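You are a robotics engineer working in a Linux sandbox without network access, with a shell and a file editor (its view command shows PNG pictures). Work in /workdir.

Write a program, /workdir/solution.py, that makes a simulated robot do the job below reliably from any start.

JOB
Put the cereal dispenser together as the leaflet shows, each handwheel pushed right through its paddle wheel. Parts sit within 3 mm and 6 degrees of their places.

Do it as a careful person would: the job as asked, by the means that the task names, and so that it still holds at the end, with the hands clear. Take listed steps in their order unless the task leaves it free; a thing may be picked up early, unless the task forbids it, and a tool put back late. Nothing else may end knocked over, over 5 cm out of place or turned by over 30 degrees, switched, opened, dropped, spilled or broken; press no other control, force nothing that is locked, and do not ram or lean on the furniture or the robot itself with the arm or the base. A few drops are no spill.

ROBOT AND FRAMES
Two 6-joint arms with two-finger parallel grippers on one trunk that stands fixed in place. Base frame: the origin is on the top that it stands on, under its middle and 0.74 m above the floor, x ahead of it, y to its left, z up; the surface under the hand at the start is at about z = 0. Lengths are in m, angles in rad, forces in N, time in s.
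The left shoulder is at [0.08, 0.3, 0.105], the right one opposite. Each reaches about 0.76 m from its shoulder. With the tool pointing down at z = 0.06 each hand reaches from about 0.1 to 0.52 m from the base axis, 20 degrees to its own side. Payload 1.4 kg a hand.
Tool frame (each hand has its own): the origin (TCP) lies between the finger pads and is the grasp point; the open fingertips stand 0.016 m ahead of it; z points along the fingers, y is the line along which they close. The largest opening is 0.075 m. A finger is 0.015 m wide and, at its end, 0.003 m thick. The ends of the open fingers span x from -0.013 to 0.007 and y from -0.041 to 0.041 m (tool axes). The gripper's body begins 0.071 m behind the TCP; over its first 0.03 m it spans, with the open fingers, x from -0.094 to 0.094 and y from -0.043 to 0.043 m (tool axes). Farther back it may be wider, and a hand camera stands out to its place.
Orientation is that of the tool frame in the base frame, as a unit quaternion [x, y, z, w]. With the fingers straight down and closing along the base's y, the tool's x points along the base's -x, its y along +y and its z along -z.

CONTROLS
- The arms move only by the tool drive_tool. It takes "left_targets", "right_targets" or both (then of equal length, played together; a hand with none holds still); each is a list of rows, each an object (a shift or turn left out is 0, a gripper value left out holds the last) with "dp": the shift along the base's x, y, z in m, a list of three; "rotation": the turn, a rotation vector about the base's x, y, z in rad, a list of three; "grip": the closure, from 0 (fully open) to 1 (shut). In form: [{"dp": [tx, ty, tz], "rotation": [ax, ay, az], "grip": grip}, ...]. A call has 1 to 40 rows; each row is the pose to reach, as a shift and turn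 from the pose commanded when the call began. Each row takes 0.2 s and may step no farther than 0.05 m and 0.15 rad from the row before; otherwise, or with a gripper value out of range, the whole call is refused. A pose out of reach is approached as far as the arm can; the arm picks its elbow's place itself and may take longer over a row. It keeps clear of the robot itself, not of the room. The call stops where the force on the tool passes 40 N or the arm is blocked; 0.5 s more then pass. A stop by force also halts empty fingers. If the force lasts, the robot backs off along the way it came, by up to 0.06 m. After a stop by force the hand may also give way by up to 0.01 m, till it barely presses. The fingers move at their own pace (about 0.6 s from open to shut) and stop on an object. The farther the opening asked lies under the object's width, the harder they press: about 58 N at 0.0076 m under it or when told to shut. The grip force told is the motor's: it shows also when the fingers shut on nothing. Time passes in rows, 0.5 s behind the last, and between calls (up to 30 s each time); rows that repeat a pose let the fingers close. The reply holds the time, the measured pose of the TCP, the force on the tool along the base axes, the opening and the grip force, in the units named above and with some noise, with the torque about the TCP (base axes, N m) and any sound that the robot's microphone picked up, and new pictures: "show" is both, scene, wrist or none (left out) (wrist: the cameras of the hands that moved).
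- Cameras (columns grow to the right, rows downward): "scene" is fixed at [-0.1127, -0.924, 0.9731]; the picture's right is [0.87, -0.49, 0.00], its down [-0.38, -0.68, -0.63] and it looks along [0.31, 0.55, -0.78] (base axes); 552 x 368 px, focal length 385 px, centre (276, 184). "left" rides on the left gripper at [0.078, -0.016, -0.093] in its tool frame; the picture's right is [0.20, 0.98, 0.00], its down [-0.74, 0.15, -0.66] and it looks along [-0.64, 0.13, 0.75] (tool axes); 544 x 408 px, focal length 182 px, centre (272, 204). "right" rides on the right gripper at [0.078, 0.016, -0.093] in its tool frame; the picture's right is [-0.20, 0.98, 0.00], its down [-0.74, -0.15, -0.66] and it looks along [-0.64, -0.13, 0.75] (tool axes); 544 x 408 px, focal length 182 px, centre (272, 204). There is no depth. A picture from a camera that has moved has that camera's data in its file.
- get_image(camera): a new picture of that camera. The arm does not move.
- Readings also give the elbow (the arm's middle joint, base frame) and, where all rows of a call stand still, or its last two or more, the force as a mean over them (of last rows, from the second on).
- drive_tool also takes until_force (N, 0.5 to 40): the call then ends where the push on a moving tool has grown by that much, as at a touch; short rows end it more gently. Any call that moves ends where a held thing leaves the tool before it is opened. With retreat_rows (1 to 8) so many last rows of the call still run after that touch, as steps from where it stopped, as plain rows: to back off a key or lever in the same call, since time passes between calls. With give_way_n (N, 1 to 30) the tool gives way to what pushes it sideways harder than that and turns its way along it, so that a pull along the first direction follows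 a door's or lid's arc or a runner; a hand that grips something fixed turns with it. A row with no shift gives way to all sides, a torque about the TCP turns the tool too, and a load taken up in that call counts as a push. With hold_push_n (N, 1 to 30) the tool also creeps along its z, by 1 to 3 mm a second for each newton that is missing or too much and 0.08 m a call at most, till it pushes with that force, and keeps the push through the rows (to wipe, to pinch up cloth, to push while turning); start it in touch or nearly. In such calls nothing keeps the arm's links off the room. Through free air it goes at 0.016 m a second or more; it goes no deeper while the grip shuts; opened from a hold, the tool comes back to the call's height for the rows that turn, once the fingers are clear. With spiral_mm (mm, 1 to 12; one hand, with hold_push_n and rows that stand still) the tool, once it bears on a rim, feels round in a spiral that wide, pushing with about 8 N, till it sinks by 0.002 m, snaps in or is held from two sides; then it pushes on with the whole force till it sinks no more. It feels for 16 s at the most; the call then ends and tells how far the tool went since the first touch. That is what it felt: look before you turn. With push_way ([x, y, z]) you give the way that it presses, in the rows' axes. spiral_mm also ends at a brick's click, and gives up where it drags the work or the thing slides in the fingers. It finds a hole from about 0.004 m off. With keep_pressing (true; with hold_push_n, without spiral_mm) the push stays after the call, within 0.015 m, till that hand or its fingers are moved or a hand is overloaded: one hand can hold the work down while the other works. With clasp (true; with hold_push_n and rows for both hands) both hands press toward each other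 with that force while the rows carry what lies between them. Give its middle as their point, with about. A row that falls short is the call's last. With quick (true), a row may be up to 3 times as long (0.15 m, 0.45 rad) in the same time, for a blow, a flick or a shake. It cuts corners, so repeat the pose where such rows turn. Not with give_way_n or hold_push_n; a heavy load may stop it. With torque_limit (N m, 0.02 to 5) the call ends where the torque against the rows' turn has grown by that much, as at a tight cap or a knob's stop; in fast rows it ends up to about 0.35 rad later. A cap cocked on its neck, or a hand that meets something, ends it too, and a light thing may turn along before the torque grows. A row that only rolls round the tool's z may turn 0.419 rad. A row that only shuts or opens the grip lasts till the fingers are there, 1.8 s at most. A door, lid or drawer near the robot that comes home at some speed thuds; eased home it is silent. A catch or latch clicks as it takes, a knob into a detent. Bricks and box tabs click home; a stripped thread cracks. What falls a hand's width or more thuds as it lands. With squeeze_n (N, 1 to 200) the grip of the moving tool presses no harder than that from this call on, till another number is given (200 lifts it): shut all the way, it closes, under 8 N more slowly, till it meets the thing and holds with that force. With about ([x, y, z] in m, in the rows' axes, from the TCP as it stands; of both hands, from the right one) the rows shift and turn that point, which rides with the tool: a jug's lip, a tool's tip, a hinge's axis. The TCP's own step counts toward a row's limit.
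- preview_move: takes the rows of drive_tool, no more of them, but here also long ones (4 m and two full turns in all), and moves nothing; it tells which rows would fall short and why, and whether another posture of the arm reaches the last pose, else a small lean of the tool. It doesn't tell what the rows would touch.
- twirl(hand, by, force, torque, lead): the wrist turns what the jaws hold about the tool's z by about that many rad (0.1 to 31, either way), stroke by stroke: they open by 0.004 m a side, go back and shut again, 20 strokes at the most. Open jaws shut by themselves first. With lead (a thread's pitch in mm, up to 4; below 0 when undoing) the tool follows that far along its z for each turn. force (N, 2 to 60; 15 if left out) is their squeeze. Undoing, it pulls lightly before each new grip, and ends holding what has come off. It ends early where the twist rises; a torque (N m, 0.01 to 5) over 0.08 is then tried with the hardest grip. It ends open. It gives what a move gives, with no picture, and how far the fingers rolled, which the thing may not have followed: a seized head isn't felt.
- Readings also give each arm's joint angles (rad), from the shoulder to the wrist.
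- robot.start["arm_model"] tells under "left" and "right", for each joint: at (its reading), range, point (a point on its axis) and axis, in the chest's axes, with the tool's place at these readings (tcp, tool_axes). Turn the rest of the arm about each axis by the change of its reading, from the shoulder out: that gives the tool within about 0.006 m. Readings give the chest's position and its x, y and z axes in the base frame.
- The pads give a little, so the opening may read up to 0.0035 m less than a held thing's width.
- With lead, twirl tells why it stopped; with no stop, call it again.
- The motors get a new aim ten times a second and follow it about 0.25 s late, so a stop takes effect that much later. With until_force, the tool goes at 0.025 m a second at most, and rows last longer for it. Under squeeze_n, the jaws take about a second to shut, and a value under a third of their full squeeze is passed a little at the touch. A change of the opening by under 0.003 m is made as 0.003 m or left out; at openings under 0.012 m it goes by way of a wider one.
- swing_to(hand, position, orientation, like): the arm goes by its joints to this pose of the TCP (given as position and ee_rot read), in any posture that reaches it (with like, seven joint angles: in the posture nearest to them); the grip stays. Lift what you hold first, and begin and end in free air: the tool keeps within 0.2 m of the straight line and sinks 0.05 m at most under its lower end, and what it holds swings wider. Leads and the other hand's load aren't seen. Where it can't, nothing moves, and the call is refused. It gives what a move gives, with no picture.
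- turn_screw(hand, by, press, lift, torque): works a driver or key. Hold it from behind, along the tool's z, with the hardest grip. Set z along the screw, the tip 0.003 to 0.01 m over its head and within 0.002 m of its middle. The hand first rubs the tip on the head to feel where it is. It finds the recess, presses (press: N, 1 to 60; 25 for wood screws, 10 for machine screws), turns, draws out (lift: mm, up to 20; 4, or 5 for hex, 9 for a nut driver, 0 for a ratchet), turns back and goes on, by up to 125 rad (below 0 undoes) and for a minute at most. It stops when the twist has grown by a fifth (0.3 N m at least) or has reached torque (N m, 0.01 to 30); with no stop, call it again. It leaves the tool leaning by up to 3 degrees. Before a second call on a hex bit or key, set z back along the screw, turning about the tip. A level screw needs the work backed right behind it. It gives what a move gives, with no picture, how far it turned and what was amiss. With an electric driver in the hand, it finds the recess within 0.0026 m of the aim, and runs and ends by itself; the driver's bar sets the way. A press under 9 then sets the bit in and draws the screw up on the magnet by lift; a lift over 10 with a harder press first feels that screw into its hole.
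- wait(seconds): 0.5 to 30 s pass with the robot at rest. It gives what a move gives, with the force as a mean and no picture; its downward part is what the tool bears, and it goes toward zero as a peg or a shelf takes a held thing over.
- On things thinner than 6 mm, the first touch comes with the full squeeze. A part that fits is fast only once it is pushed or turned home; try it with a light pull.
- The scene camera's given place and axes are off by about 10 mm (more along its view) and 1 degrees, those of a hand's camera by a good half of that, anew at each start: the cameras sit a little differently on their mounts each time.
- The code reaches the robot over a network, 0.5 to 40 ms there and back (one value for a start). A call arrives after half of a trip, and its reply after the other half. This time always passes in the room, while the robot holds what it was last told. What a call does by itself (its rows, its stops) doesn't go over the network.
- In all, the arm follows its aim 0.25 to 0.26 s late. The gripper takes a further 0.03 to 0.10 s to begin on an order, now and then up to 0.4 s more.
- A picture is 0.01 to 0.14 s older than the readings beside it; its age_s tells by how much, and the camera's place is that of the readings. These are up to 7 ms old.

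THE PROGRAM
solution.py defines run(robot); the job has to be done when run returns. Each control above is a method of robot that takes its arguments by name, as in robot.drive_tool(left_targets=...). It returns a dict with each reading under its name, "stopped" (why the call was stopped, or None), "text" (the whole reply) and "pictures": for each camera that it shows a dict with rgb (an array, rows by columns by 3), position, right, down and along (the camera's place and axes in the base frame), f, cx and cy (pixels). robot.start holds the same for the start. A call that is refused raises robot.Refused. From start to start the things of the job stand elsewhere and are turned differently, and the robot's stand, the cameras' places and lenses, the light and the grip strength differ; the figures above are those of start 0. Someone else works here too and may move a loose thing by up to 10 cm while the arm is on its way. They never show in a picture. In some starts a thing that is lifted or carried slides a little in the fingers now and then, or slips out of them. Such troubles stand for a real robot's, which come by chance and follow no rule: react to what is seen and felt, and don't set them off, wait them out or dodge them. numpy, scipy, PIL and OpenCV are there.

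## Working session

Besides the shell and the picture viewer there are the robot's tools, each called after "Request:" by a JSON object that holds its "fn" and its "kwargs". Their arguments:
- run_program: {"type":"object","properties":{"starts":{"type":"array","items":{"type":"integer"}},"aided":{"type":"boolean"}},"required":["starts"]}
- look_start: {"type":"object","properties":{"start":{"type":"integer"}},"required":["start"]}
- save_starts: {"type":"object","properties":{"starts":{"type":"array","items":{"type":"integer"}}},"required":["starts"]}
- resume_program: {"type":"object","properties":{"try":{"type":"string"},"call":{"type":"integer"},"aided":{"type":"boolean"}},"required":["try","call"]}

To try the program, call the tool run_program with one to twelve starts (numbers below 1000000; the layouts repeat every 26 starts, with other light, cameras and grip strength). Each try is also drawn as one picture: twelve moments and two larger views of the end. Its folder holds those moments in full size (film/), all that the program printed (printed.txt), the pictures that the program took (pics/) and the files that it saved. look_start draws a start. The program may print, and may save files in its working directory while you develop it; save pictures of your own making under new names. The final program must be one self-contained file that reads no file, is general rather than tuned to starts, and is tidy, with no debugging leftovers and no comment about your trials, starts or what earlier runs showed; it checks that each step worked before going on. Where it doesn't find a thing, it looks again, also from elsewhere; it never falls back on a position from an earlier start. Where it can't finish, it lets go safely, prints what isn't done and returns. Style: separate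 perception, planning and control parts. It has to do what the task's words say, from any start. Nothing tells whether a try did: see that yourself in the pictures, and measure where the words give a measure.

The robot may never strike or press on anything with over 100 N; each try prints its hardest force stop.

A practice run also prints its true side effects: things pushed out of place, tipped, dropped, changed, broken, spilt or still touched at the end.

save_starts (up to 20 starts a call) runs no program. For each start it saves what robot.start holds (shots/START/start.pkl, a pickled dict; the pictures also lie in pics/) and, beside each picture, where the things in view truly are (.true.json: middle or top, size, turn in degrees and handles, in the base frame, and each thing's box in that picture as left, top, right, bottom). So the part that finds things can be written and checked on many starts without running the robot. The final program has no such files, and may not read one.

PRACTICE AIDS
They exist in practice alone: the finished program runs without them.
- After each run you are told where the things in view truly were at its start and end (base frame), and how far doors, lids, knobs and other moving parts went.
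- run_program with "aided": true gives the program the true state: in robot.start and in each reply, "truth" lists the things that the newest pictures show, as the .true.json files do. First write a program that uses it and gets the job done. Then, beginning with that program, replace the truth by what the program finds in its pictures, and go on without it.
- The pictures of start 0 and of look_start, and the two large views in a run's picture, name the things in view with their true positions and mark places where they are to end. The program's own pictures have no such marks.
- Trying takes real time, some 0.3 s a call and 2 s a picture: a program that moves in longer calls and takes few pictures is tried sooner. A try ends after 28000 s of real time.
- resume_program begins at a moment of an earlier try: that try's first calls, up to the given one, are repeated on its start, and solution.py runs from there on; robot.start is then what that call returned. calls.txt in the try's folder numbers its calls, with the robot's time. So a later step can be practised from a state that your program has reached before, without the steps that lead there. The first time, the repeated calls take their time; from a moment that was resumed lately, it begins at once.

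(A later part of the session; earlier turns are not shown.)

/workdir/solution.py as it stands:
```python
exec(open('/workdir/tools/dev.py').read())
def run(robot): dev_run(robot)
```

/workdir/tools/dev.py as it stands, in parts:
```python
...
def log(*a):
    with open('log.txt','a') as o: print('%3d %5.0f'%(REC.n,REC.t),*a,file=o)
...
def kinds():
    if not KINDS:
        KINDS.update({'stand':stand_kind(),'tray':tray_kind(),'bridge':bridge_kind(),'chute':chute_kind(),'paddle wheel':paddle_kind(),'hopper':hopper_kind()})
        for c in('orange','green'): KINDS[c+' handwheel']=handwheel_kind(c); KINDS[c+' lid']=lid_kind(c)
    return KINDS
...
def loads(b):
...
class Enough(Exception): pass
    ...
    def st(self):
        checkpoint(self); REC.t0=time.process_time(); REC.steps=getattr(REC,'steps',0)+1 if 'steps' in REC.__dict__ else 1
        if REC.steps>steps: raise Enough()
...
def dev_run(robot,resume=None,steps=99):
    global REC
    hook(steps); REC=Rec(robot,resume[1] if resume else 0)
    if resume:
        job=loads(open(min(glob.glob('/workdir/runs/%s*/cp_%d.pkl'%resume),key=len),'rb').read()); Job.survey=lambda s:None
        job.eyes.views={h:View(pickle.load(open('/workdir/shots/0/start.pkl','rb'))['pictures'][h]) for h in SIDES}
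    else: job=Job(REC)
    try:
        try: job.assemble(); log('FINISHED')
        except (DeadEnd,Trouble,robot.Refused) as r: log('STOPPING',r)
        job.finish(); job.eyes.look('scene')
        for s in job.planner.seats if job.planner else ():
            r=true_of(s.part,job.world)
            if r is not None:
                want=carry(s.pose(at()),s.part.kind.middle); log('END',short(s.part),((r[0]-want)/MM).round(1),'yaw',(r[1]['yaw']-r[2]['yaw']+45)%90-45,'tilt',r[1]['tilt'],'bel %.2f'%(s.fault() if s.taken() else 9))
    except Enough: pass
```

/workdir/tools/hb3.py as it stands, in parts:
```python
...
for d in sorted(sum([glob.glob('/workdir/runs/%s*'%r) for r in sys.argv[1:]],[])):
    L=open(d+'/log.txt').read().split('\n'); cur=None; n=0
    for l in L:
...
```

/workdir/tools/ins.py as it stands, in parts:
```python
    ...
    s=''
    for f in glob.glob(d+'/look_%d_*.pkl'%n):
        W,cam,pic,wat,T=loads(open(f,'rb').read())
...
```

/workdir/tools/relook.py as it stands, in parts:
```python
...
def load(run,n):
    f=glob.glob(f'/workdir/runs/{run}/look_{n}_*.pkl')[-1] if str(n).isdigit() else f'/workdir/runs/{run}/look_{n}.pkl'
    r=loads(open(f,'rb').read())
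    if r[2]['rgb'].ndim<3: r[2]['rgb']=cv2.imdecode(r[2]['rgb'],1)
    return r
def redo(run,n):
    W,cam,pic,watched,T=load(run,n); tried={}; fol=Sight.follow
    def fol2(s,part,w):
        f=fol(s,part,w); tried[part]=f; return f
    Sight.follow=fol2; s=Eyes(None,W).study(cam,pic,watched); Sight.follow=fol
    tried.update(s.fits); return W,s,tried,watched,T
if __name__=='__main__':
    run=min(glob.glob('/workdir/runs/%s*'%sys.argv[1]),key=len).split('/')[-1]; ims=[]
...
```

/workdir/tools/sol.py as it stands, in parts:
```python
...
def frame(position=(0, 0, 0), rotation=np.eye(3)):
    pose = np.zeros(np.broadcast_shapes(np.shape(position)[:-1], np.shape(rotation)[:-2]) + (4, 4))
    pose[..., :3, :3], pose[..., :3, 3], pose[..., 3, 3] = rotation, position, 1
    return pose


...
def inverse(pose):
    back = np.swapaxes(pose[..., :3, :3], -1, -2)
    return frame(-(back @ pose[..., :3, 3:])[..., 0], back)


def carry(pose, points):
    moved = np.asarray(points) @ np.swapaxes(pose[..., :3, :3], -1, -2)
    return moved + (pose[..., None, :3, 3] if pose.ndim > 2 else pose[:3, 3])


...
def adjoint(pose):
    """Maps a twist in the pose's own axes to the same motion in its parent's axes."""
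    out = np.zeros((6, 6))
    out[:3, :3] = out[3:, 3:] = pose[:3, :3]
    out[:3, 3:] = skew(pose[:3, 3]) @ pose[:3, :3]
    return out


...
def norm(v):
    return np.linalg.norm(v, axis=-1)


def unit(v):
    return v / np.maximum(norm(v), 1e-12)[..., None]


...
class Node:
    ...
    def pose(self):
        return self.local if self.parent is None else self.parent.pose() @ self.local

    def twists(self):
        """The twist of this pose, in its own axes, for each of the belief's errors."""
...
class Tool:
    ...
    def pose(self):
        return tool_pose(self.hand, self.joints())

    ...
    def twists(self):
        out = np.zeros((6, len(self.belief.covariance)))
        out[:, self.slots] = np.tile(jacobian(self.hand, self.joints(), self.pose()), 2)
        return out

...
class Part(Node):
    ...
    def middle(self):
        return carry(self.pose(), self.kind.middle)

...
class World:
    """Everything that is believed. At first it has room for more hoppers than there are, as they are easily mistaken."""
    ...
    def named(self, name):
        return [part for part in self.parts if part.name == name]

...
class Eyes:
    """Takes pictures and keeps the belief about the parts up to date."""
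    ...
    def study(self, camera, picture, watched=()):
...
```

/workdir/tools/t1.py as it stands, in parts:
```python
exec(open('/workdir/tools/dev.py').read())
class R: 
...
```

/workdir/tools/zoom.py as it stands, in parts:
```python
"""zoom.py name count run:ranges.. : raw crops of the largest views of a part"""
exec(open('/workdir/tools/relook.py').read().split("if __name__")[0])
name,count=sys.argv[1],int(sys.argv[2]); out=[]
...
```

View /workdir/view/a.png

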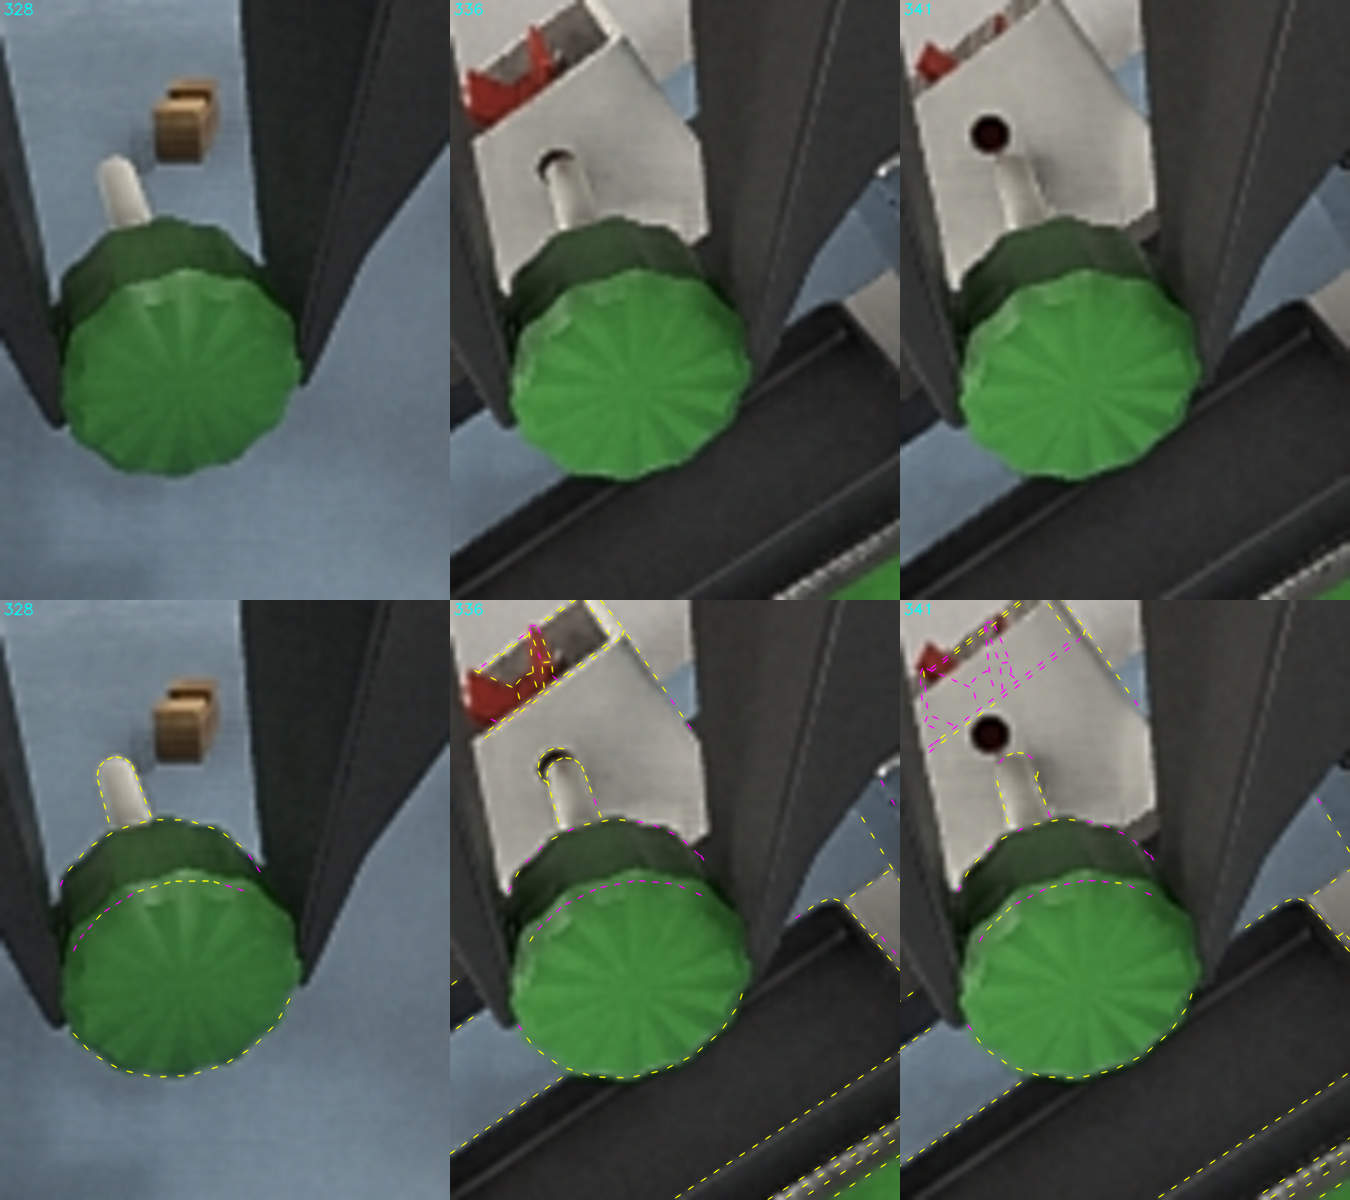

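```bash
cd /workdir; cat > tools/hw2.py <<'E'
"""hw2.py prefix.. : each first push of a handwheel's tip, with the chute's true tilt after it"""
exec(open('/workdir/tools/dev.py').read())
import re
for pre in sys.argv[1:]:
  for d in sorted(glob.glob('/workdir/runs/%s*'%pre)):
    if not os.path.exists(d+'/log.txt'): continue
    L=open(d+'/log.txt').read().split('\n'); cur=None; first=None; circ=0
    for i,l in enumerate(L):
        if 'MOVE' in l: cur=l.split()[3:6] if 'handwheel' in l and 'seat' in l else None; post=re.findall(r'\[[^\]]*\]',l)[-1]; first=None
        if not cur: continue
        if 'misfit@6' in l: pre_=l; first=None; circ=0
        if 'misfit@54' in l and first is None: first=l
        if 'circle' in l: circ+=1
        if ' look ' in l and first and 'misfit@54' in L[i+1]:
            n=int(l.split()[0]); f=glob.glob(d+'/look_%d_*'%n)[0]
            W,cam,pic,watched,T=loads(open(f,'rb').read())
            hw=watched[0]; st=W.named('stand')[0]
            ch=[p for p in W.named('chute') if (carry(inverse(st.pose()),p.middle())[0]<0)==('orange' in hw.name)][0]
            c=[t for t in T if 'chute' in t['name'] and norm(np.array(t['centre'])-ch.middle())<0.04]
            v=lambda s:re.sub(r'\s+',' ',s[s.index('['):]).replace('[ ','[').split(' ')[:3]
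            print(d[-12:],n,cur[0][:2],cur[2][0],re.sub(r'[\s.]+',' ',post),'pre',*v(pre_),'first',*v(first),'circ',circ,'after',*v(L[i+1]),'TILT',c[0]['tilt'] if c else '?','!ch' in l)
E
export OMP_NUM_THREADS=1 OPENBLAS_NUM_THREADS=1; python3 tools/hw2.py 057 058 | cut -c1-190
```

```text
057_start271 326 or l [60 14 85 44 93 63 ] pre [-0.6 -0.6 -0.2 first [-0.2 -1.3 0.9 circ 0 after [-0. -2.2 0.6 TILT 0 False
057_start271 366 gr r [ 20 -31 118 64 100 19 ] pre [0.1 -0.4 -0.1 first [0.8 -0.2 -0.8 circ 0 after [1.3 0.1 -0.9 TILT 0 False
057_start289 317 or l [ 73 -7 146 -35 95 -92 ] pre [-0.2 0.2 0.8 first [0.6 -0.4 0.2 circ 0 after [0.8 -0.8 -0. TILT 0 False
057_start289 368 gr r [ 26 -29 117 61 95 11 ] pre [-0.5 1.2 -0.7 first [-0.1 -1.6 -0.7 circ 0 after [0.2 -1.7 -0.5 TILT 0 False
057_start291 262 or l [ 68 28 101 -25 72 -95 ] pre [0.1 1.3 0. first [0.5 -0.5 -0.5 circ 0 after [0.7 -2.7 -0.9 TILT 0 False
057_start291 295 gr r [-31 -22 113 63 73 -32 ] pre [-0.2 -0.9 -0.3 first [0.3 -0.7 -0.8 circ 0 after [-0.1 -0.4 -0.7 TILT 0 False
057_start292 289 or l [ 62 18 103 -1 69 -108 ] pre [-0.7 0.2 0.4 first [0.5 1. -1.2 circ 0 after [1.3 -0.6 -1.6 TILT 0 False
057_start292 324 gr r [ -9 -28 117 60 89 -1 ] pre [-0.4 0.4 -0. first [0.1 -1.7 -0.3 circ 0 after [0.2 -2.1 -0.4 TILT 0 False
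057_start293 313 or l [62 11 89 43 93 64 ] pre [-0.3 0. -0.3 first [-0.4 -1. 0.7 circ 0 after [-0.5 -1.7 0.9 TILT 0 False
057_start293 347 gr r [ 5 -31 118 69 79 13 ] pre [0.3 -0.5 -0.5 first [0. -1.1 0.2 circ 0 after [0.2 -1. -0.2 TILT 0 False
057_start294 327 or l [ 71 4 135 -36 89 -93 ] pre [0.3 -0.6 0.3 first [-0.8 0.3 0.7 circ 0 after [0.1 -0.2 0.4 TILT 0 False
057_start294 358 gr r [ 8 -22 111 70 90 0 ] pre [0.4 -1. 0.3 first [0.4 -1.2 -0.2 circ 0 after [-0. -1.4 -0.5 TILT 0 False
057_start298 296 or l [62 18 79 46 96 69 ] pre [-0.1 -0. -1.3 first [1.1 0.5 0.2 circ 0 after [0.9 0.2 -0.4 TILT 2 False
057_start298 328 gr r [ 11 -30 118 62 93 6 ] pre [-0.3 0.2 0.9 first [-0.5 0.2 0.5 circ 0 after [0.3 0.1 -0.3 TILT 0 False
057_start299 308 or l [ 66 18 80 47 102 78 ] pre [-0.4 1.3 -1. first [-0.9 1.7 -0.6 circ 0 after [-0.9 0.1 -0.9 TILT 0 False
057_start299 345 gr r [ 8 -30 118 61 89 -2 ] pre [0.8 -0.2 1. first [0.5 -3. -0.6 circ 1 after [-0.5 -1. -0.5 TILT 0 False
057_start300 284 or l [ 61 10 127 -33 66 -99 ] pre [-0.1 0.4 -1.8 first [-0.8 -2.4 2.5 circ 0 after [0.1 -3.2 1.9 TILT 2 False
057_start300 325 or l [ 61 10 127 -33 67 -99 ] pre [-0.5 0.2 -0.8 first [-1.6 -2.2 -0.9 circ 0 after [-0.4 -4.3 -0.8 TILT 0 False
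057_start300 334 or l [ 61 10 127 -33 67 -99 ] pre [-0.2 -0.6 -1. first [-1.4 -2.1 0.2 circ 0 after [-0.6 -3.4 0.3 TILT 2 False
057_start300 386 gr r [ 5 -32 119 63 95 10 ] pre [0.4 0.2 0.6 first [1.1 -1.7 -0.8 circ 0 after [0.9 -1.7 -0.5 TILT 0 False
057_start301 293 or l [ 66 13 123 -32 70 -96 ] pre [-0.1 1.3 -1.8 first [0.9 -2.6 0.7 circ 0 after [1. -4.3 0.1 TILT 0 False
057_start301 298 or l [ 66 13 123 -32 70 -96 ] pre [-0.4 -1. -0.5 first [-0.3 -1.1 -0.5 circ 0 after [-0.1 -2. -0. TILT 0 False
057_start301 331 gr r [ -8 -25 113 71 86 -10 ] pre [1. 0.1 -0.2 first [-0.7 -1.5 0.3 circ 0 after [-0.8 -1.7 0.1 TILT 0 False
057_start302 334 or l [ 70 20 114 -31 79 -96 ] pre [-0.3 0.5 -0.9 first [-0.9 0.9 0.9 circ 0 after [-0.6 0.6 0.4 TILT 0 False
057_start302 390 gr r [-19 -23 112 71 84 -16 ] pre [-0.4 -0.3 -1.2 first [-0.2 -1.7 0.5 circ 0 after [-0. -2. 0.7 TILT 0 False
057_start303 309 or l [ 63 22 112 -29 66 -99 ] pre [1.2 -0.6 -1.3 first [1.4 -2.3 4.2 circ 0 after [2.4 -3.9 4. TILT 6 True
057_start303 317 or l [ 63 22 112 -29 66 -99 ] pre [-0.1 0.5 -0.7 first [1.8 -2.2 -0.9 circ 0 after [2.9 -4.2 -1.6 TILT 6 False
057_start303 324 or l [ 63 22 112 -29 66 -99 ] pre [0.4 2.1 -0.7 first [-0.1 -3.1 4.3 circ 2 after [-1.1 2.3 1. TILT 0 False
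057_start303 364 or r [ 19 -24 115 61 103 24 ] pre [0.3 0.2 -0.2 first [2.5 -7. -1.3 circ 3 after [1.3 -1.9 1.1 TILT 10 False
057_start303 382 or r [ 19 -24 115 61 103 24 ] pre [0.9 -0.1 -1.1 first [3.7 -7.4 -1.4 circ 3 after [-2. -3.1 0. TILT 9 False
057_start303 398 or r [ 19 -24 115 61 103 24 ] pre [0. 0.3 -0.6 first [0.7 -2.4 1.2 circ 0 after [0.1 -2.4 1. TILT 0 False
057_start303 429 gr r [-17 -30 118 61 86 -7 ] pre [0.3 0.7 -0. first [-0.6 -0.6 -1.4 circ 0 after [-1. -0.8 -0.6 TILT 0 False
058_start271 346 or l [ 64 -2 140 -33 69 -96 ] pre [0.6 1.2 -0.7 first [-1.1 -1.9 0.1 circ 0 after [-0.3 -4.2 0.6 TILT 0 False
058_start271 354 or l [ 64 -2 140 -33 69 -96 ] pre [-0.8 1.9 -0.9 first [-1.4 -1.5 1. circ 0 after [-0.3 -3.4 0.5 TILT 1 False
058_start271 388 gr r [ 18 -34 120 64 96 11 ] pre [0.2 0.2 0.1 first [-0.3 -1. -0.3 circ 0 after [-0.2 -1.2 -0.2 TILT 0 False
058_start303 291 or l [ 63 22 112 -29 66 -100 ] pre [-0.8 0.2 0.5 first [0.9 0.7 1.4 circ 0 after [1.3 -0.5 0.6 TILT 0 False
058_start303 327 gr r [-15 -30 118 61 86 -6 ] pre [-1. -0.7 -0.6 first [0.1 -1.9 -1.6 circ 0 after [0.7 -1.8 -0.5 TILT 0 False
058_start304 316 or l [ 63 6 133 -34 67 -99 ] pre [-0.3 1.1 -0.2 first [-1.3 -1.8 3.7 circ 0 after [-0.7 -2.9 3.6 TILT 3 False
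058_start304 347 gr r [ 12 -37 121 66 99 16 ] pre [0.5 -0.6 -0.3 first [0.2 -2.7 0.5 circ 0 after [-0.3 -3.1 0.5 TILT 0 False
058_start305 287 or l [59 9 92 43 91 62 ] pre [0.3 0.3 -1. first [-1.1 -2.4 1.9 circ 0 after [-0.8 -3.1 2.1 TILT 1 False
058_start305 341 gr r [ -4 -28 120 64 61 9 ] pre [0.9 -1.1 -0. first [0.6 -5.2 -2.6 circ 3 after [-1.1 -2.3 -0.4 TILT 8 False
058_start305 354 gr r [ -4 -28 120 64 61 9 ] pre [0.6 0.5 0.6 first [0.7 -2.2 -3.5 circ 0 after [1.1 -2.1 -3.6 TILT 12 False
058_start305 422 gr l [ 75 16 107 -6 95 -98 ] pre [0.6 0.7 -0.7 first [-1.7 -0.4 -0.7 circ 0 after [-1.5 -0.7 -0.6 TILT ? False
058_start305 479 gr r [ 29 -29 117 65 104 27 ] pre [0.1 -1.2 0.5 first [3.3 -0.2 0.4 circ 0 after [3.1 -0.4 0.9 TILT ? True
058_start305 519 gr r [ -4 -27 120 64 61 9 ] pre [0.3 -0.4 0.4 first [-1.4 -0.8 -0.6 circ 0 after [-0.9 -0.9 -1.5 TILT ? True
058_start306 298 or l [ 61 9 129 -34 69 -98 ] pre [0.6 -0.1 0.2 first [0.7 -0.3 4. circ 0 after [1.2 -1.3 3.6 TILT 3 False
058_start306 339 gr r [ 6 -28 117 60 94 7 ] pre [1.7 0.9 0.7 first [-0.5 -2. 0.1 circ 0 after [-0.8 -2.6 -0.3 TILT 0 False
058_start307 308 or l [ 73 3 136 -35 91 -92 ] pre [-0.4 -0.8 -1.5 first [0.3 -0.4 2. circ 0 after [0.2 -1.1 1.9 TILT 2 False
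058_start307 340 gr r [ 10 -25 113 71 90 1 ] pre [0.5 0.9 0.4 first [0.1 -1. -0.8 circ 0 after [-0.2 -1.3 -0.5 TILT 0 False
058_start309 310 or l [ 72 -1 140 -36 89 -93 ] pre [0.5 -0.3 0.8 first [-0.2 0.7 0.3 circ 0 after [0. 0.4 -0.3 TILT 0 False
058_start309 361 gr r [ 16 -34 120 64 94 8 ] pre [1.2 -0.1 -0.2 first [0.9 -0.3 -0.3 circ 0 after [0.4 -0.7 -0.2 TILT 0 False
058_start310 351 or l [64 15 84 45 97 70 ] pre [-0.2 -0.8 -0.2 first [-1.9 -0.8 0.2 circ 0 after [-2. -1.5 0.1 TILT 0 False
058_start310 383 gr r [ 15 -35 120 64 96 11 ] pre [-0.4 0.6 0.4 first [-0. -1.2 -0.1 circ 0 after [-0.2 -1.5 0. TILT 0 False
058_start311 244 or l [ 67 21 112 -29 72 -95 ] pre [1.2 -0.3 -0.1 first [-0.6 -0. -0.4 circ 0 after [-0.5 -0.1 -0.2 TILT 0 False
058_start311 277 gr r [-22 -27 116 63 77 -23 ] pre [0.3 -1.8 0.3 first [0.9 -0.5 -0.3 circ 0 after [0.1 -0.5 -0.3 TILT 0 False
058_start312 343 or l [ 67 6 132 -35 78 -96 ] pre [-0.9 0.4 0. first [-1.4 -2.2 1.4 circ 0 after [-0.8 -3.8 1. TILT 1 False
058_start312 353 or l [ 67 6 132 -35 78 -96 ] pre [0.3 0.8 -1. first [-0.3 0.1 -1.3 circ 0 after [0.3 -1.2 -1.5 TILT 0 False
058_start312 388 gr r [ 5 -25 113 71 91 5 ] pre [-0.5 -0.2 0.1 first [-0.4 -2.9 -0.4 circ 1 after [-0.1 0.6 -0.5 TILT 0 False
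058_start313 262 or l [ 66 3 98 44 103 78 ] pre [-0.3 -0.7 -0.5 first [0.6 -0.4 0.6 circ 0 after [0.4 -0.6 0.6 TILT 0 False
058_start313 302 gr r [ 30 -31 119 63 99 17 ] pre [-0.5 -0.4 1. first [3.2 -4.9 -3.7 circ 3 after [0.4 -3.3 -2.9 TILT 3 True
058_start313 320 gr r [ 30 -31 119 63 99 17 ] pre [-0.7 -0.4 0.8 first [3.9 -4.5 -3.8 circ 3 after [1.4 -3. -5. TILT 4 True
058_start313 337 gr r [ 30 -31 119 63 99 17 ] pre [0.7 -0.3 -0.7 first [-0.1 -4.5 -1.4 circ 2 after [-0.3 -0. 0.9 TILT 0 False
058_start314 309 or l [ 75 -16 152 -33 96 -91 ] pre [0.4 0.2 -0.5 first [-0.8 -0.8 -1.5 circ 0 after [-0.1 -1.1 -1.9 TILT 0 False
058_start314 343 gr r [ 38 -30 118 65 103 24 ] pre [-0.2 1.2 1.2 first [0.5 -1.7 0. circ 0 after [0.4 -1.9 -0. TILT 0 False
```

```bash
cd /workdir; cat > tools/hw3.py <<'E'
"""hw3.py prefix.. : error of the believed tip against the hole at the last look before each first push"""
exec(open('/workdir/tools/relook.py').read().split("if __name__")[0])
import re
for pre in sys.argv[1:]:
  for d in sorted(glob.glob('/workdir/runs/%s*'%pre)):
    if not os.path.exists(d+'/log.txt'): continue
    L=open(d+'/log.txt').read().split('\n'); cur=None; last=None
    for i,l in enumerate(L):
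        if 'MOVE' in l: cur=l.split()[3:6] if 'handwheel' in l and 'seat' in l else None; post=re.findall(r'\[[^\]]*\]',l)[-1]; last=None
        if not cur: continue
        if ' look ' in l and 'misfit@6' in L[i+1]: last=int(l.split()[0])
        if 'misfit@54' in l and last:
            n,last=last,None; cur0=cur; cur=None
            W,s,tried,watched,T=redo(d.split('/')[-1],n)
            hw=watched[0]; st=W.named('stand')[0]
            ch=[p for p in W.named('chute') if (carry(inverse(st.pose()),p.middle())[0]<0)==('orange' in hw.name)][0]
            c=[t for t in T if 'chute' in t['name'] and norm(np.array(t['centre'])-ch.middle())<0.04]
            h=[t for t in T if t['name']==hw.name]
            tip=hw.pose()@at(0,41); hole=ch.pose()@at(0,-29,HOLE_Z); R=ch.pose()[:3,:3]
            J=R.T@tip[:3,:3]@(adjoint(inverse(at(0,41)))@hw.twists())[:3]-(adjoint(inverse(inverse(ch.pose())@frame(tip[:3,3],R)))@ch.twists())[:3]
            C=J@W.belief.covariance@J.T; w,V=np.linalg.eigh(C); ray=R.T@unit(hole[:3,3]-s.camera.pose()[:3,3])
            out='%s %d %s %s ray %s sd %s ax %s ch %s'%(d[-12:],n,cur0[0][:2],cur0[2][0],ray.round(2),(np.sqrt(w)/MM).round(1),(V[:,2]*np.sign(V[1,2])).round(2),'%.2f/%d'%(tried[ch].support,tried[ch].size) if ch in tried else '-')
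            if c and h:
                e=R.T@((np.array(h[0]['centre'])-np.array(c[0]['centre']))-(hw.middle()-ch.middle()))
                ax=hw.pose()[:3,1]
                out+=' true-bel %s tilt %d bel %.1f'%((e/MM).round(1),h[0]['tilt'],np.degrees(np.arccos(ax[2])))
            print(re.sub(r' +',' ',out))
E
export OMP_NUM_THREADS=1 OPENBLAS_NUM_THREADS=1; (python3 tools/hw3.py 057 > /tmp/a.txt &  python3 tools/hw3.py 058 > /tmp/b.txt; wait); cat /tmp/a.txt /tmp/b.txt | sort -k4,4 -s | cut -c5-170
```

```text
start271 324 or l ray [ 0.15 0.94 -0.32] sd [0.5 0.6 0.8] ax [ 0.44 0.3 -0.85] ch 0.39/71 true-bel [-3.1 0.8 -0. ] tilt 90 bel 90.1
start289 315 or l ray [ 0.98 0.16 -0.13] sd [0.3 0.3 0.9] ax [ 0.99 0.02 -0.14] ch 0.81/82 true-bel [-4. -0.5 -0.6] tilt 90 bel 90.5
start291 260 or l ray [ 0.99 0.08 -0.11] sd [0.3 0.3 0.9] ax [-0.99 0. 0.14] ch 0.64/76 true-bel [ 0.5 -0.8 -0.5] tilt 90 bel 90.3
start292 287 or l ray [ 0.91 0.14 -0.38] sd [0.3 0.3 1. ] ax [-0.92 0.03 0.4 ] ch 0.57/189 true-bel [-1.1 -0. 0.2] tilt 90 bel 90.2
start293 311 or l ray [ 0.1 0.92 -0.37] sd [0.5 0.6 0.9] ax [ 0.29 0.35 -0.89] ch 0.40/57 true-bel [ 2.6 1.2 -0.1] tilt 89 bel 90.3
start294 325 or l ray [ 0.97 0.21 -0.11] sd [0.3 0.3 0.8] ax [ 0.99 0.06 -0.13] ch 0.74/79 true-bel [ 0.5 -0.5 0.4] tilt 90 bel 90.2
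start298 294 or l ray [ 0.28 0.94 -0.22] sd [0.5 0.6 0.9] ax [ 0.72 0.41 -0.56] ch 0.43/58 true-bel [ 3.6 -0.1 -0.3] tilt 91 bel 90.1
start299 306 or l ray [ 0.1 0.93 -0.35] sd [0.5 0.5 0.8] ax [ 0.34 0.28 -0.9 ] ch 0.45/67 true-bel [ 0.7 0.7 -0.6] tilt 90 bel 90.1
start300 282 or l ray [ 0.98 0.16 -0.08] sd [0.3 0.3 0.9] ax [ 0.99 0.01 -0.12] ch 0.61/87 true-bel [-2.6 0.4 0.4] tilt 90 bel 90.2
start300 323 or l ray [ 0.98 0.15 -0.09] sd [0.3 0.3 0.9] ax [ 0.99 0.02 -0.13] ch 0.62/86 true-bel [-3.8 0.5 0.3] tilt 90 bel 90.4
start301 291 or l ray [ 0.99 0.05 -0.13] sd [0.3 0.3 1. ] ax [-0.99 0.04 0.17] ch 0.65/80 true-bel [ 3.1 -0.5 0.3] tilt 90 bel 90.2
start302 332 or l ray [ 0.96 0.26 -0.13] sd [0.3 0.3 0.7] ax [ 0.98 0.11 -0.16] ch 0.77/72 true-bel [-0. -0.3 -0.3] tilt 90 bel 90.2
start303 307 or l ray [ 0.96 0.25 -0.12] sd [0.3 0.3 1.1] ax [ 0.96 0.14 -0.24] ch 0.50/76 true-bel [ 4.8 0.7 -1.1] tilt 89 bel 90.3
start271 344 or l ray [ 0.98 0.04 -0.18] sd [0.3 0.3 0.9] ax [-0.98 0.04 0.18] ch 0.52/121 true-bel [-3.2 -0.3 0.4] tilt 90 bel 90.0
start303 289 or l ray [ 0.96 0.24 -0.14] sd [0.3 0.3 0.8] ax [ 0.99 0.07 -0.14] ch 0.78/114 true-bel [-1.4 -0.3 0.2] tilt 90 bel 90.2
start304 314 or l ray [ 0.98 0.14 -0.16] sd [0.3 0.3 0.9] ax [ 0.98 0.01 -0.17] ch 0.60/123 true-bel [ 0.2 -0.6 0.1] tilt 90 bel 89.9
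start305 285 or l ray [ 0.12 0.93 -0.34] sd [0.5 0.5 0.8] ax [ 0.35 0.33 -0.87] ch 0.44/64 true-bel [-1.2 1.6 -0.3] tilt 90 bel 90.2
start305 420 gr l ray [ 0.86 0.35 -0.38] sd [0.5 0.9 1.2] ax [ 0.55 0.83 -0.11] ch 0.20/148
start306 296 or l ray [ 0.94 0.32 -0.14] sd [0.3 0.3 0.7] ax [ 0.97 0.16 -0.15] ch 0.69/55 true-bel [-1.8 -0.7 0.5] tilt 90 bel 90.2
start307 306 or l ray [ 0.98 0.16 -0.14] sd [0.3 0.3 0.9] ax [ 0.99 0.01 -0.17] ch 0.63/122 true-bel [ 0.8 -1.1 -0. ] tilt 90 bel 90.5
start309 308 or l ray [ 0.98 0.14 -0.12] sd [0.3 0.3 0.9] ax [-0.99 0.01 0.13] ch 0.79/87 true-bel [-1.3 0.4 -0.1] tilt 90 bel 90.0
start310 349 or l ray [ 0.27 0.93 -0.25] sd [0.6 0.7 1. ] ax [ 0.71 0.39 -0.59] ch 0.43/55 true-bel [ 0.2 -0.8 -0. ] tilt 90 bel 90.1
start311 242 or l ray [ 0.99 0.07 -0.14] sd [0.3 0.3 0.9] ax [-0.99 0.02 0.15] ch 0.67/84 true-bel [ 0.9 0.1 -0.8] tilt 90 bel 90.6
start312 341 or l ray [ 0.97 0.17 -0.16] sd [0.3 0.3 0.9] ax [ 0.98 0.02 -0.18] ch 0.54/124 true-bel [-1.2 -0.4 0.7] tilt 90 bel 90.2
start313 260 or l ray [ 0.1 0.94 -0.33] sd [0.5 0.6 0.8] ax [ 0.27 0.52 -0.81] ch 0.45/63 true-bel [-2.3 -0. 0.4] tilt 90 bel 90.0
start314 307 or l ray [ 0.39 0.17 -0.91] sd [0.3 0.3 1. ] ax [-0.39 0. 0.92] ch 0.68/220 true-bel [-1. -1.1 1.1] tilt 91 bel 90.5
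start271 364 gr r ray [ 0.11 0.96 -0.25] sd [0.8 0.9 1.2] ax [ 0.24 0.86 -0.44] ch 0.44/54 true-bel [-3.4 -5.3 1.6] tilt 88 bel 90.3
start289 366 gr r ray [ 0.08 0.97 -0.23] sd [0.8 0.9 0.9] ax [ 0.06 0.42 -0.9 ] ch 0.44/63 true-bel [-2.5 0.7 -1. ] tilt 90 bel 90.6
start291 293 gr r ray [ 0.07 0.96 -0.26] sd [0.7 0.8 1. ] ax [ 0.16 0.75 -0.64] ch 0.46/60 true-bel [ 0.3 0.9 -0.5] tilt 89 bel 91.0
start292 322 gr r ray [ 0.04 0.96 -0.26] sd [0.8 0.9 1.1] ax [ 0.09 0.7 -0.71] ch 0.45/55 true-bel [-0.7 -0.7 -0.4] tilt 89 bel 90.3
start293 345 gr r ray [ 0.01 0.94 -0.34] sd [0.5 0.8 1.1] ax [-0.02 0.75 -0.66] ch 0.44/57 true-bel [ 0.8 -0.1 -0. ] tilt 90 bel 90.4
start294 356 gr r ray [ 0.08 0.93 -0.35] sd [0.6 0.8 1.1] ax [ 0.14 0.62 -0.77] ch 0.40/65 true-bel [-0.4 -0.6 0.2] tilt 89 bel 90.5
start298 326 gr r ray [ 0.03 0.96 -0.26] sd [0.7 0.8 1. ] ax [ 0.08 0.77 -0.64] ch 0.45/58 true-bel [ 2.6 -1.1 0.3] tilt 90 bel 90.3
start299 342 gr r ray [ 0.1 0.96 -0.25] sd [0.7 0.9 1.1] ax [-0.02 0.39 -0.92] ch 0.42/57 true-bel [ 1. -0.4 0.1] tilt 89 bel 90.7
start300 384 gr r ray [ 0.05 0.96 -0.27] sd [0.7 0.8 1. ] ax [ 0.06 0.43 -0.9 ] ch 0.41/65 true-bel [-1.3 0.4 -0.2] tilt 90 bel 90.5
start301 329 gr r ray [ 0.06 0.93 -0.35] sd [0.5 0.8 1.1] ax [ 0.11 0.7 -0.7 ] ch 0.44/68 true-bel [ 1.8 -1.1 0.6] tilt 89 bel 90.5
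start302 388 gr r ray [ 0.08 0.93 -0.36] sd [0.5 0.7 1. ] ax [ 0.15 0.6 -0.78] ch 0.49/72 true-bel [ 1. -0.1 -0.1] tilt 89 bel 90.5
start303 359 or r ray [ 0.06 0.97 -0.25] sd [0.6 0.8 0.9] ax [ 0.13 0.91 -0.4 ] ch 0.45/63 true-bel [0.4 0.9 0.3] tilt 90 bel 89.9
start303 427 gr r ray [ 0.07 0.97 -0.25] sd [0.6 0.7 0.9] ax [ 0.11 0.72 -0.69] ch 0.42/66 true-bel [ 1.2 -1.1 -0.3] tilt 90 bel 90.1
start271 386 gr r ray [ 0.11 0.97 -0.24] sd [0.8 0.9 1.1] ax [ 0.23 0.79 -0.57] ch 0.45/54 true-bel [-3.4 0.2 -0.4] tilt 89 bel 90.4
start303 325 gr r ray [ 0.08 0.96 -0.26] sd [0.6 0.7 0.8] ax [ 0.17 0.72 -0.68] ch 0.46/71 true-bel [-0.9 1.3 0.2] tilt 90 bel 90.5
start304 345 gr r ray [ 0.04 0.97 -0.24] sd [0.9 1. 1.2] ax [0.97 0.17 0.2 ] ch 0.42/65 true-bel [0.2 0.3 0.1] tilt 90 bel 90.2
start305 336 gr r ray [-0.12 0.93 -0.34] sd [0.5 0.7 1. ] ax [-0.35 0.5 -0.79] ch 0.43/57 true-bel [-0.6 0. -0.4] tilt 90 bel 90.0
start305 477 gr r ray [ 0.06 0.97 -0.24] sd [1.7 2. 2.4] ax [0.96 0.29 0.04] ch 0.01/60
start305 517 gr r ray [-0.13 0.92 -0.37] sd [0.8 2.2 2.4] ax [ 0.26 0.97 -0.02] ch 0.08/57
start306 337 gr r ray [ 0.06 0.97 -0.25] sd [0.7 0.9 1.1] ax [ 0.1 0.86 -0.5 ] ch 0.44/61 true-bel [-1.2 -0.6 -0.2] tilt 90 bel 90.1
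start307 338 gr r ray [ 0.08 0.93 -0.36] sd [0.5 0.7 1. ] ax [ 0.15 0.55 -0.82] ch 0.44/65 true-bel [ 2.2 -0.9 -0.1] tilt 90 bel 90.4
start309 359 gr r ray [ 0.1 0.96 -0.26] sd [0.6 0.8 1. ] ax [ 0.18 0.73 -0.65] ch 0.49/52 true-bel [ 0.2 1.6 -0.3] tilt 90 bel 90.5
start310 381 gr r ray [ 0.06 0.97 -0.24] sd [1. 1.1 1.2] ax [ 0.48 0.45 -0.75] ch 0.41/60 true-bel [ 0.4 0.6 -0.7] tilt 90 bel 90.0
start311 275 gr r ray [ 0.07 0.96 -0.27] sd [0.7 0.8 1.1] ax [ 0.12 0.91 -0.4 ] ch 0.43/59 true-bel [-0.4 0.5 -0.4] tilt 89 bel 91.1
start312 385 gr r ray [ 0.08 0.94 -0.34] sd [0.5 0.7 1. ] ax [ 0.15 0.67 -0.73] ch 0.46/66 true-bel [ 0.5 -1.2 0.5] tilt 90 bel 90.3
start313 297 gr r ray [ 0.06 0.97 -0.24] sd [0.8 0.9 1. ] ax [0.84 0.08 0.54] ch 0.39/65 true-bel [-2.4 -0.1 -1.2] tilt 89 bel 89.4
start314 341 gr r ray [ 0.11 0.96 -0.24] sd [0.8 1. 1.3] ax [ 0.18 0.88 -0.44] ch 0.45/55 true-bel [-0.2 -0.7 0.2] tilt 90 bel 90.1
```

```bash
cd /workdir; cat > tools/hw4.py <<'E'
"""hw4.py prefix.. : the chute's tilt as tracked after each first push"""
exec(open('/workdir/tools/relook.py').read().split("if __name__")[0])
import re
World.bears=lambda s,p:False
for pre in sys.argv[1:]:
  for d in sorted(glob.glob('/workdir/runs/%s*'%pre)):
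    if not os.path.exists(d+'/log.txt'): continue
    L=open(d+'/log.txt').read().split('\n'); cur=None
    for i,l in enumerate(L):
        if 'MOVE' in l: cur=l.split()[3:6] if 'handwheel' in l and 'seat' in l else None
        if not cur: continue
        if ' look ' in l and 'misfit@54' in L[i+1]:
            n=int(l.split()[0]); run=d.split('/')[-1]
            W,s,tried,watched,T=redo(run,n)
            def chute(W,hw):
                st=W.named('stand')[0]
                return [p for p in W.named('chute') if (carry(inverse(st.pose()),p.middle())[0]<0)==('orange' in hw.name)][0]
            ch=chute(W,watched[0]); f0=tried.get(ch)
            c=[t for t in T if 'chute' in t['name'] and norm(np.array(t['centre'])-ch.middle())<0.04]
            if not c: continue
            def state(W,ch,hw):
                tip=carry(inverse(ch.pose())@hw.pose(),np.array([0,0.0425,0]))/MM-[0,-29,51]
                return 'tilt %.1f tip %s'%(np.degrees(np.arccos(ch.pose()[2,2])),tip.round(1))
            a=state(W,ch,watched[0])
            W,cam,pic,watched,T=load(run,n); ch=chute(W,watched[0]); s=Eyes(None,W).study(cam,pic,watched+[ch]); f=s.fits.get(ch)
            print(re.sub(' +',' ','%s %d %s TRUE %d | %.2f/%d %s | %s %s'%(d[-12:],n,cur[2][0],c[0]['tilt'],f0.support,f0.size,a,'%.2f/%d'%(f.support,f.size) if f else '-',state(W,ch,watched[0]))))
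E
export OMP_NUM_THREADS=1 OPENBLAS_NUM_THREADS=1; (python3 tools/hw4.py 057 > /tmp/a.txt &  python3 tools/hw4.py 058 > /tmp/b.txt; wait); cat /tmp/a.txt /tmp/b.txt | sort -k5,5n -k3,3 -s | cut -c1-3,10-170
```

```text
057271 326 l TRUE 0 | 0.34/66 tilt 0.2 tip [0.1 5. 0.6] | 0.42/65 tilt 1.5 tip [0.4 3.8 0.5]
057289 317 l TRUE 0 | 0.68/91 tilt 0.6 tip [ 0.9 6.4 -0.2] | 0.79/92 tilt 0.6 tip [ 1.7 6. -0.2]
057291 262 l TRUE 0 | 0.58/77 tilt 0.4 tip [ 0.9 4.5 -0.9] | 0.59/69 tilt 0.5 tip [ 1.3 4.2 -0.8]
057292 289 l TRUE 0 | 0.54/193 tilt 0.3 tip [ 1.3 6.6 -1.5] | 0.55/193 tilt 0.3 tip [ 1.6 6.2 -1.5]
057293 313 l TRUE 0 | 0.35/57 tilt 0.3 tip [-0.4 5.5 0.9] | 0.40/56 tilt 1.2 tip [-0.1 4.7 0.9]
057294 327 l TRUE 0 | 0.74/86 tilt 0.2 tip [0. 7. 0.2] | 0.79/85 tilt 0.2 tip [0.7 7. 0.3]
057299 308 l TRUE 0 | 0.46/66 tilt 0.5 tip [-1. 7.3 -0.7] | 0.49/63 tilt 1.3 tip [-0.5 6.6 -0.8]
057300 325 l TRUE 0 | 0.37/90 tilt 0.4 tip [-0. 2.9 -0.8] | 0.62/88 tilt 0.6 tip [ 1.4 2. -0.8]
057301 293 l TRUE 0 | 0.64/113 tilt 0.3 tip [ 1. 2.9 -0.1] | 0.65/113 tilt 0.3 tip [ 1. 2.9 -0.1]
057301 298 l TRUE 0 | 0.70/84 tilt 0.4 tip [0.2 5.2 0.1] | 0.71/73 tilt 0.7 tip [ 1.1 5.3 -0.2]
057302 334 l TRUE 0 | 0.78/83 tilt 0.2 tip [-0.8 7.8 0.4] | 0.84/82 tilt 0.2 tip [0.2 7.7 0.4]
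057303 324 l TRUE 0 | 0.28/127 tilt 0.3 tip [-1.2 9.5 1.2] | 0.70/83 tilt 0.5 tip [-1.8 9.7 -0.7]
058271 346 l TRUE 0 | 0.59/124 tilt 0.2 tip [-0.3 3. 0.6] | 0.60/127 tilt 1.0 tip [1.2 3.2 0. ]
058303 291 l TRUE 0 | 0.76/123 tilt 0.3 tip [1.3 6.7 0.7] | 0.76/123 tilt 0.3 tip [1.3 6.7 0.7]
058309 310 l TRUE 0 | 0.61/104 tilt 0.2 tip [-0.1 7.6 -0.4] | 0.77/102 tilt 0.2 tip [ 1.2 7.9 -0.2]
058310 351 l TRUE 0 | 0.39/52 tilt 0.2 tip [-2.2 5.7 0.1] | 0.44/50 tilt 1.0 tip [-1.4 4.6 0.1]
058311 244 l TRUE 0 | 0.65/89 tilt 0.8 tip [-0.7 7.1 -0.2] | 0.70/89 tilt 0.6 tip [ 0.2 6.8 -0.1]
058312 353 l TRUE 0 | 0.48/136 tilt 0.2 tip [ 0.3 6. -1.4] | 0.64/135 tilt 1.0 tip [ 2.2 5.9 -1.7]
058313 262 l TRUE 0 | 0.40/61 tilt 0.1 tip [0.3 6.6 0.6] | 0.43/61 tilt 0.7 tip [0.5 5.2 0.8]
058314 309 l TRUE 0 | 0.65/258 tilt 0.3 tip [-0.1 6.1 -2. ] | 0.69/257 tilt 0.6 tip [ 0.7 6.5 -2.2]
057271 366 r TRUE 0 | 0.47/61 tilt 0.4 tip [ 1.7 7.3 -0.9] | 0.48/62 tilt 0.4 tip [ 1.7 7.3 -0.9]
057289 368 r TRUE 0 | 0.40/66 tilt 0.6 tip [ 0.1 5.5 -0.6] | 0.44/66 tilt 1.4 tip [ 0. 4.8 -1. ]
057291 295 r TRUE 0 | 0.46/56 tilt 0.6 tip [-0.1 6.8 -0.8] | 0.46/56 tilt 0.6 tip [-0.1 6.8 -0.8]
057292 324 r TRUE 0 | 0.47/54 tilt 0.3 tip [ 0.1 5.1 -0.5] | 0.49/55 tilt 1.0 tip [ 0. 4.5 -0.7]
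057293 347 r TRUE 0 | 0.40/53 tilt 0.4 tip [ 0.2 6.2 -0.3] | 0.44/54 tilt 1.1 tip [ 0.3 5.5 -0.6]
057294 358 r TRUE 0 | 0.33/66 tilt 0.3 tip [-0.1 5.8 -0.7] | 0.38/67 tilt 1.4 tip [-0.1 4.8 -1. ]
057298 328 r TRUE 0 | 0.46/56 tilt 0.6 tip [ 0.6 7.3 -0.3] | 0.50/58 tilt 1.3 tip [ 0.8 6.7 -0.7]
057299 345 r TRUE 0 | 0.43/60 tilt 0.7 tip [-0.6 6.2 -0.4] | 0.43/59 tilt 0.7 tip [-0.6 6.2 -0.4]
057300 386 r TRUE 0 | 0.40/69 tilt 0.5 tip [ 0.9 5.5 -0.6] | 0.42/67 tilt 1.0 tip [ 1.2 5. -0.6]
057301 331 r TRUE 0 | 0.40/60 tilt 0.5 tip [-0.8 5.5 0. ] | 0.43/60 tilt 1.3 tip [-0.6 4.7 -0.3]
057302 390 r TRUE 0 | 0.43/69 tilt 0.3 tip [0.1 5.2 0.5] | 0.47/68 tilt 1.2 tip [0.2 4.5 0.3]
057303 398 r TRUE 0 | 0.43/65 tilt 0.1 tip [0.1 4.8 0.6] | 0.47/63 tilt 0.9 tip [-0.3 4.1 0.3]
057303 429 r TRUE 0 | 0.41/67 tilt 0.2 tip [-1.2 6.4 -0.6] | 0.46/69 tilt 1.1 tip [-0.8 5.7 -0.8]
058271 388 r TRUE 0 | 0.45/58 tilt 0.3 tip [-0.2 6. -0.2] | 0.44/59 tilt 0.3 tip [-0.2 6. -0.2]
058303 327 r TRUE 0 | 0.46/70 tilt 0.3 tip [ 0.8 5.4 -0.6] | 0.47/69 tilt 1.0 tip [ 0.7 5. -0.8]
058304 347 r TRUE 0 | 0.47/54 tilt 0.2 tip [-0.1 4.1 0.4] | 0.50/54 tilt 0.9 tip [-0.5 3.4 0.2]
058306 339 r TRUE 0 | 0.42/59 tilt 0.4 tip [-0.9 4.6 -0.4] | 0.42/58 tilt 0.4 tip [-0.9 4.6 -0.4]
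058307 340 r TRUE 0 | 0.43/73 tilt 0.5 tip [-0.4 5.9 -0.7] | 0.46/70 tilt 1.3 tip [-0.4 4.2 -0.7]
058309 361 r TRUE 0 | 0.48/55 tilt 0.4 tip [ 0.5 6.5 -0.3] | 0.49/56 tilt 0.9 tip [ 0.4 5.2 -0.4]
058310 383 r TRUE 0 | 0.39/61 tilt 0.2 tip [-0.1 5.7 -0.1] | 0.42/61 tilt 0.8 tip [ 0.4 4.7 -0.3]
058311 277 r TRUE 0 | 0.42/62 tilt 0.9 tip [-0.2 6.7 -0.4] | 0.43/60 tilt 1.1 tip [-0.4 5.9 -0.6]
058312 388 r TRUE 0 | 0.42/65 tilt 0.3 tip [ 0. 7.8 -0.4] | 0.42/65 tilt 0.3 tip [ 0. 7.8 -0.4]
058313 337 r TRUE 0 | 0.37/67 tilt 0.3 tip [0. 7.1 1. ] | 0.41/67 tilt 1.1 tip [0.3 5.2 0.9]
058314 343 r TRUE 0 | 0.47/57 tilt 0.5 tip [ 0.3 5.3 -0.1] | 0.47/57 tilt 0.5 tip [ 0.3 5.3 -0.1]
058271 354 l TRUE 1 | 0.57/128 tilt 0.2 tip [-0.1 3.8 0.3] | 0.60/129 tilt 0.8 tip [0.6 4. 0.2]
058305 287 l TRUE 1 | 0.34/59 tilt 0.3 tip [-0.9 4.1 2.1] | 0.43/58 tilt 2.0 tip [-1. 2.4 1.1]
058312 343 l TRUE 1 | 0.47/128 tilt 0.2 tip [-0.7 3.4 1. ] | 0.64/123 tilt 1.4 tip [1.5 2.6 0. ]
057298 296 l TRUE 2 | 0.37/59 tilt 0.5 tip [ 1. 7.4 -0.3] | 0.43/60 tilt 1.4 tip [ 0.3 6.7 -1.2]
057300 284 l TRUE 2 | 0.33/92 tilt 0.3 tip [-0. 4. 1.9] | 0.64/89 tilt 1.7 tip [0.5 1.2 1.3]
057300 334 l TRUE 2 | 0.42/91 tilt 0.4 tip [-0.1 3.8 0.6] | 0.61/72 tilt 0.9 tip [0.8 3. 0.4]
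058307 308 l TRUE 2 | 0.35/144 tilt 0.4 tip [0.4 6.1 1.6] | 0.65/136 tilt 2.4 tip [1.8 5.1 0.3]
058304 316 l TRUE 3 | 0.06/131 tilt 0.1 tip [-0.6 4.3 3.7] | 0.70/117 tilt 2.9 tip [0. 1.6 1.3]
058306 298 l TRUE 3 | 0.11/102 tilt 0.2 tip [1.3 5.9 3.6] | 0.70/73 tilt 2.5 tip [1.7 2.6 1.3]
058313 302 r TRUE 3 | 0.18/75 tilt 0.2 tip [ 0.3 3.9 -3.6] | 0.45/75 tilt 4.1 tip [ 0.5 0.8 -7.1]
058313 320 r TRUE 4 | 0.18/73 tilt 0.2 tip [ 1.6 4.2 -5.5] | 0.41/73 tilt 4.5 tip [ 3.7 0.6 -9.5]
057303 309 l TRUE 6 | 0.06/120 tilt 0.3 tip [2.9 3.3 4.1] | 0.44/66 tilt 2.4 tip [ 1.8 -0. 1.5]
057303 317 l TRUE 6 | 0.12/79 tilt 0.3 tip [ 3.7 3. -1.8] | 0.38/66 tilt 4.3 tip [ 1.4 -1.2 -4.7]
058305 341 r TRUE 8 | 0.19/61 tilt 0.3 tip [-1.2 4.9 -0.7] | - tilt 0.3 tip [-1.2 4.9 -0.7]
057303 382 r TRUE 9 | 0.07/69 tilt 0.1 tip [-2.4 4.1 -0.5] | - tilt 0.1 tip [-2.4 4.1 -0.5]
057303 364 r TRUE 10 | 0.09/63 tilt 0.0 tip [1.3 5.3 0.6] | 0.41/71 tilt 8.2 tip [ 1.8 -0.9 -9. ]
058305 354 r TRUE 12 | 0.18/62 tilt 0.3 tip [ 1.3 5.1 -3.8] | - tilt 0.3 tip [ 1.3 5.1 -3.8]
```

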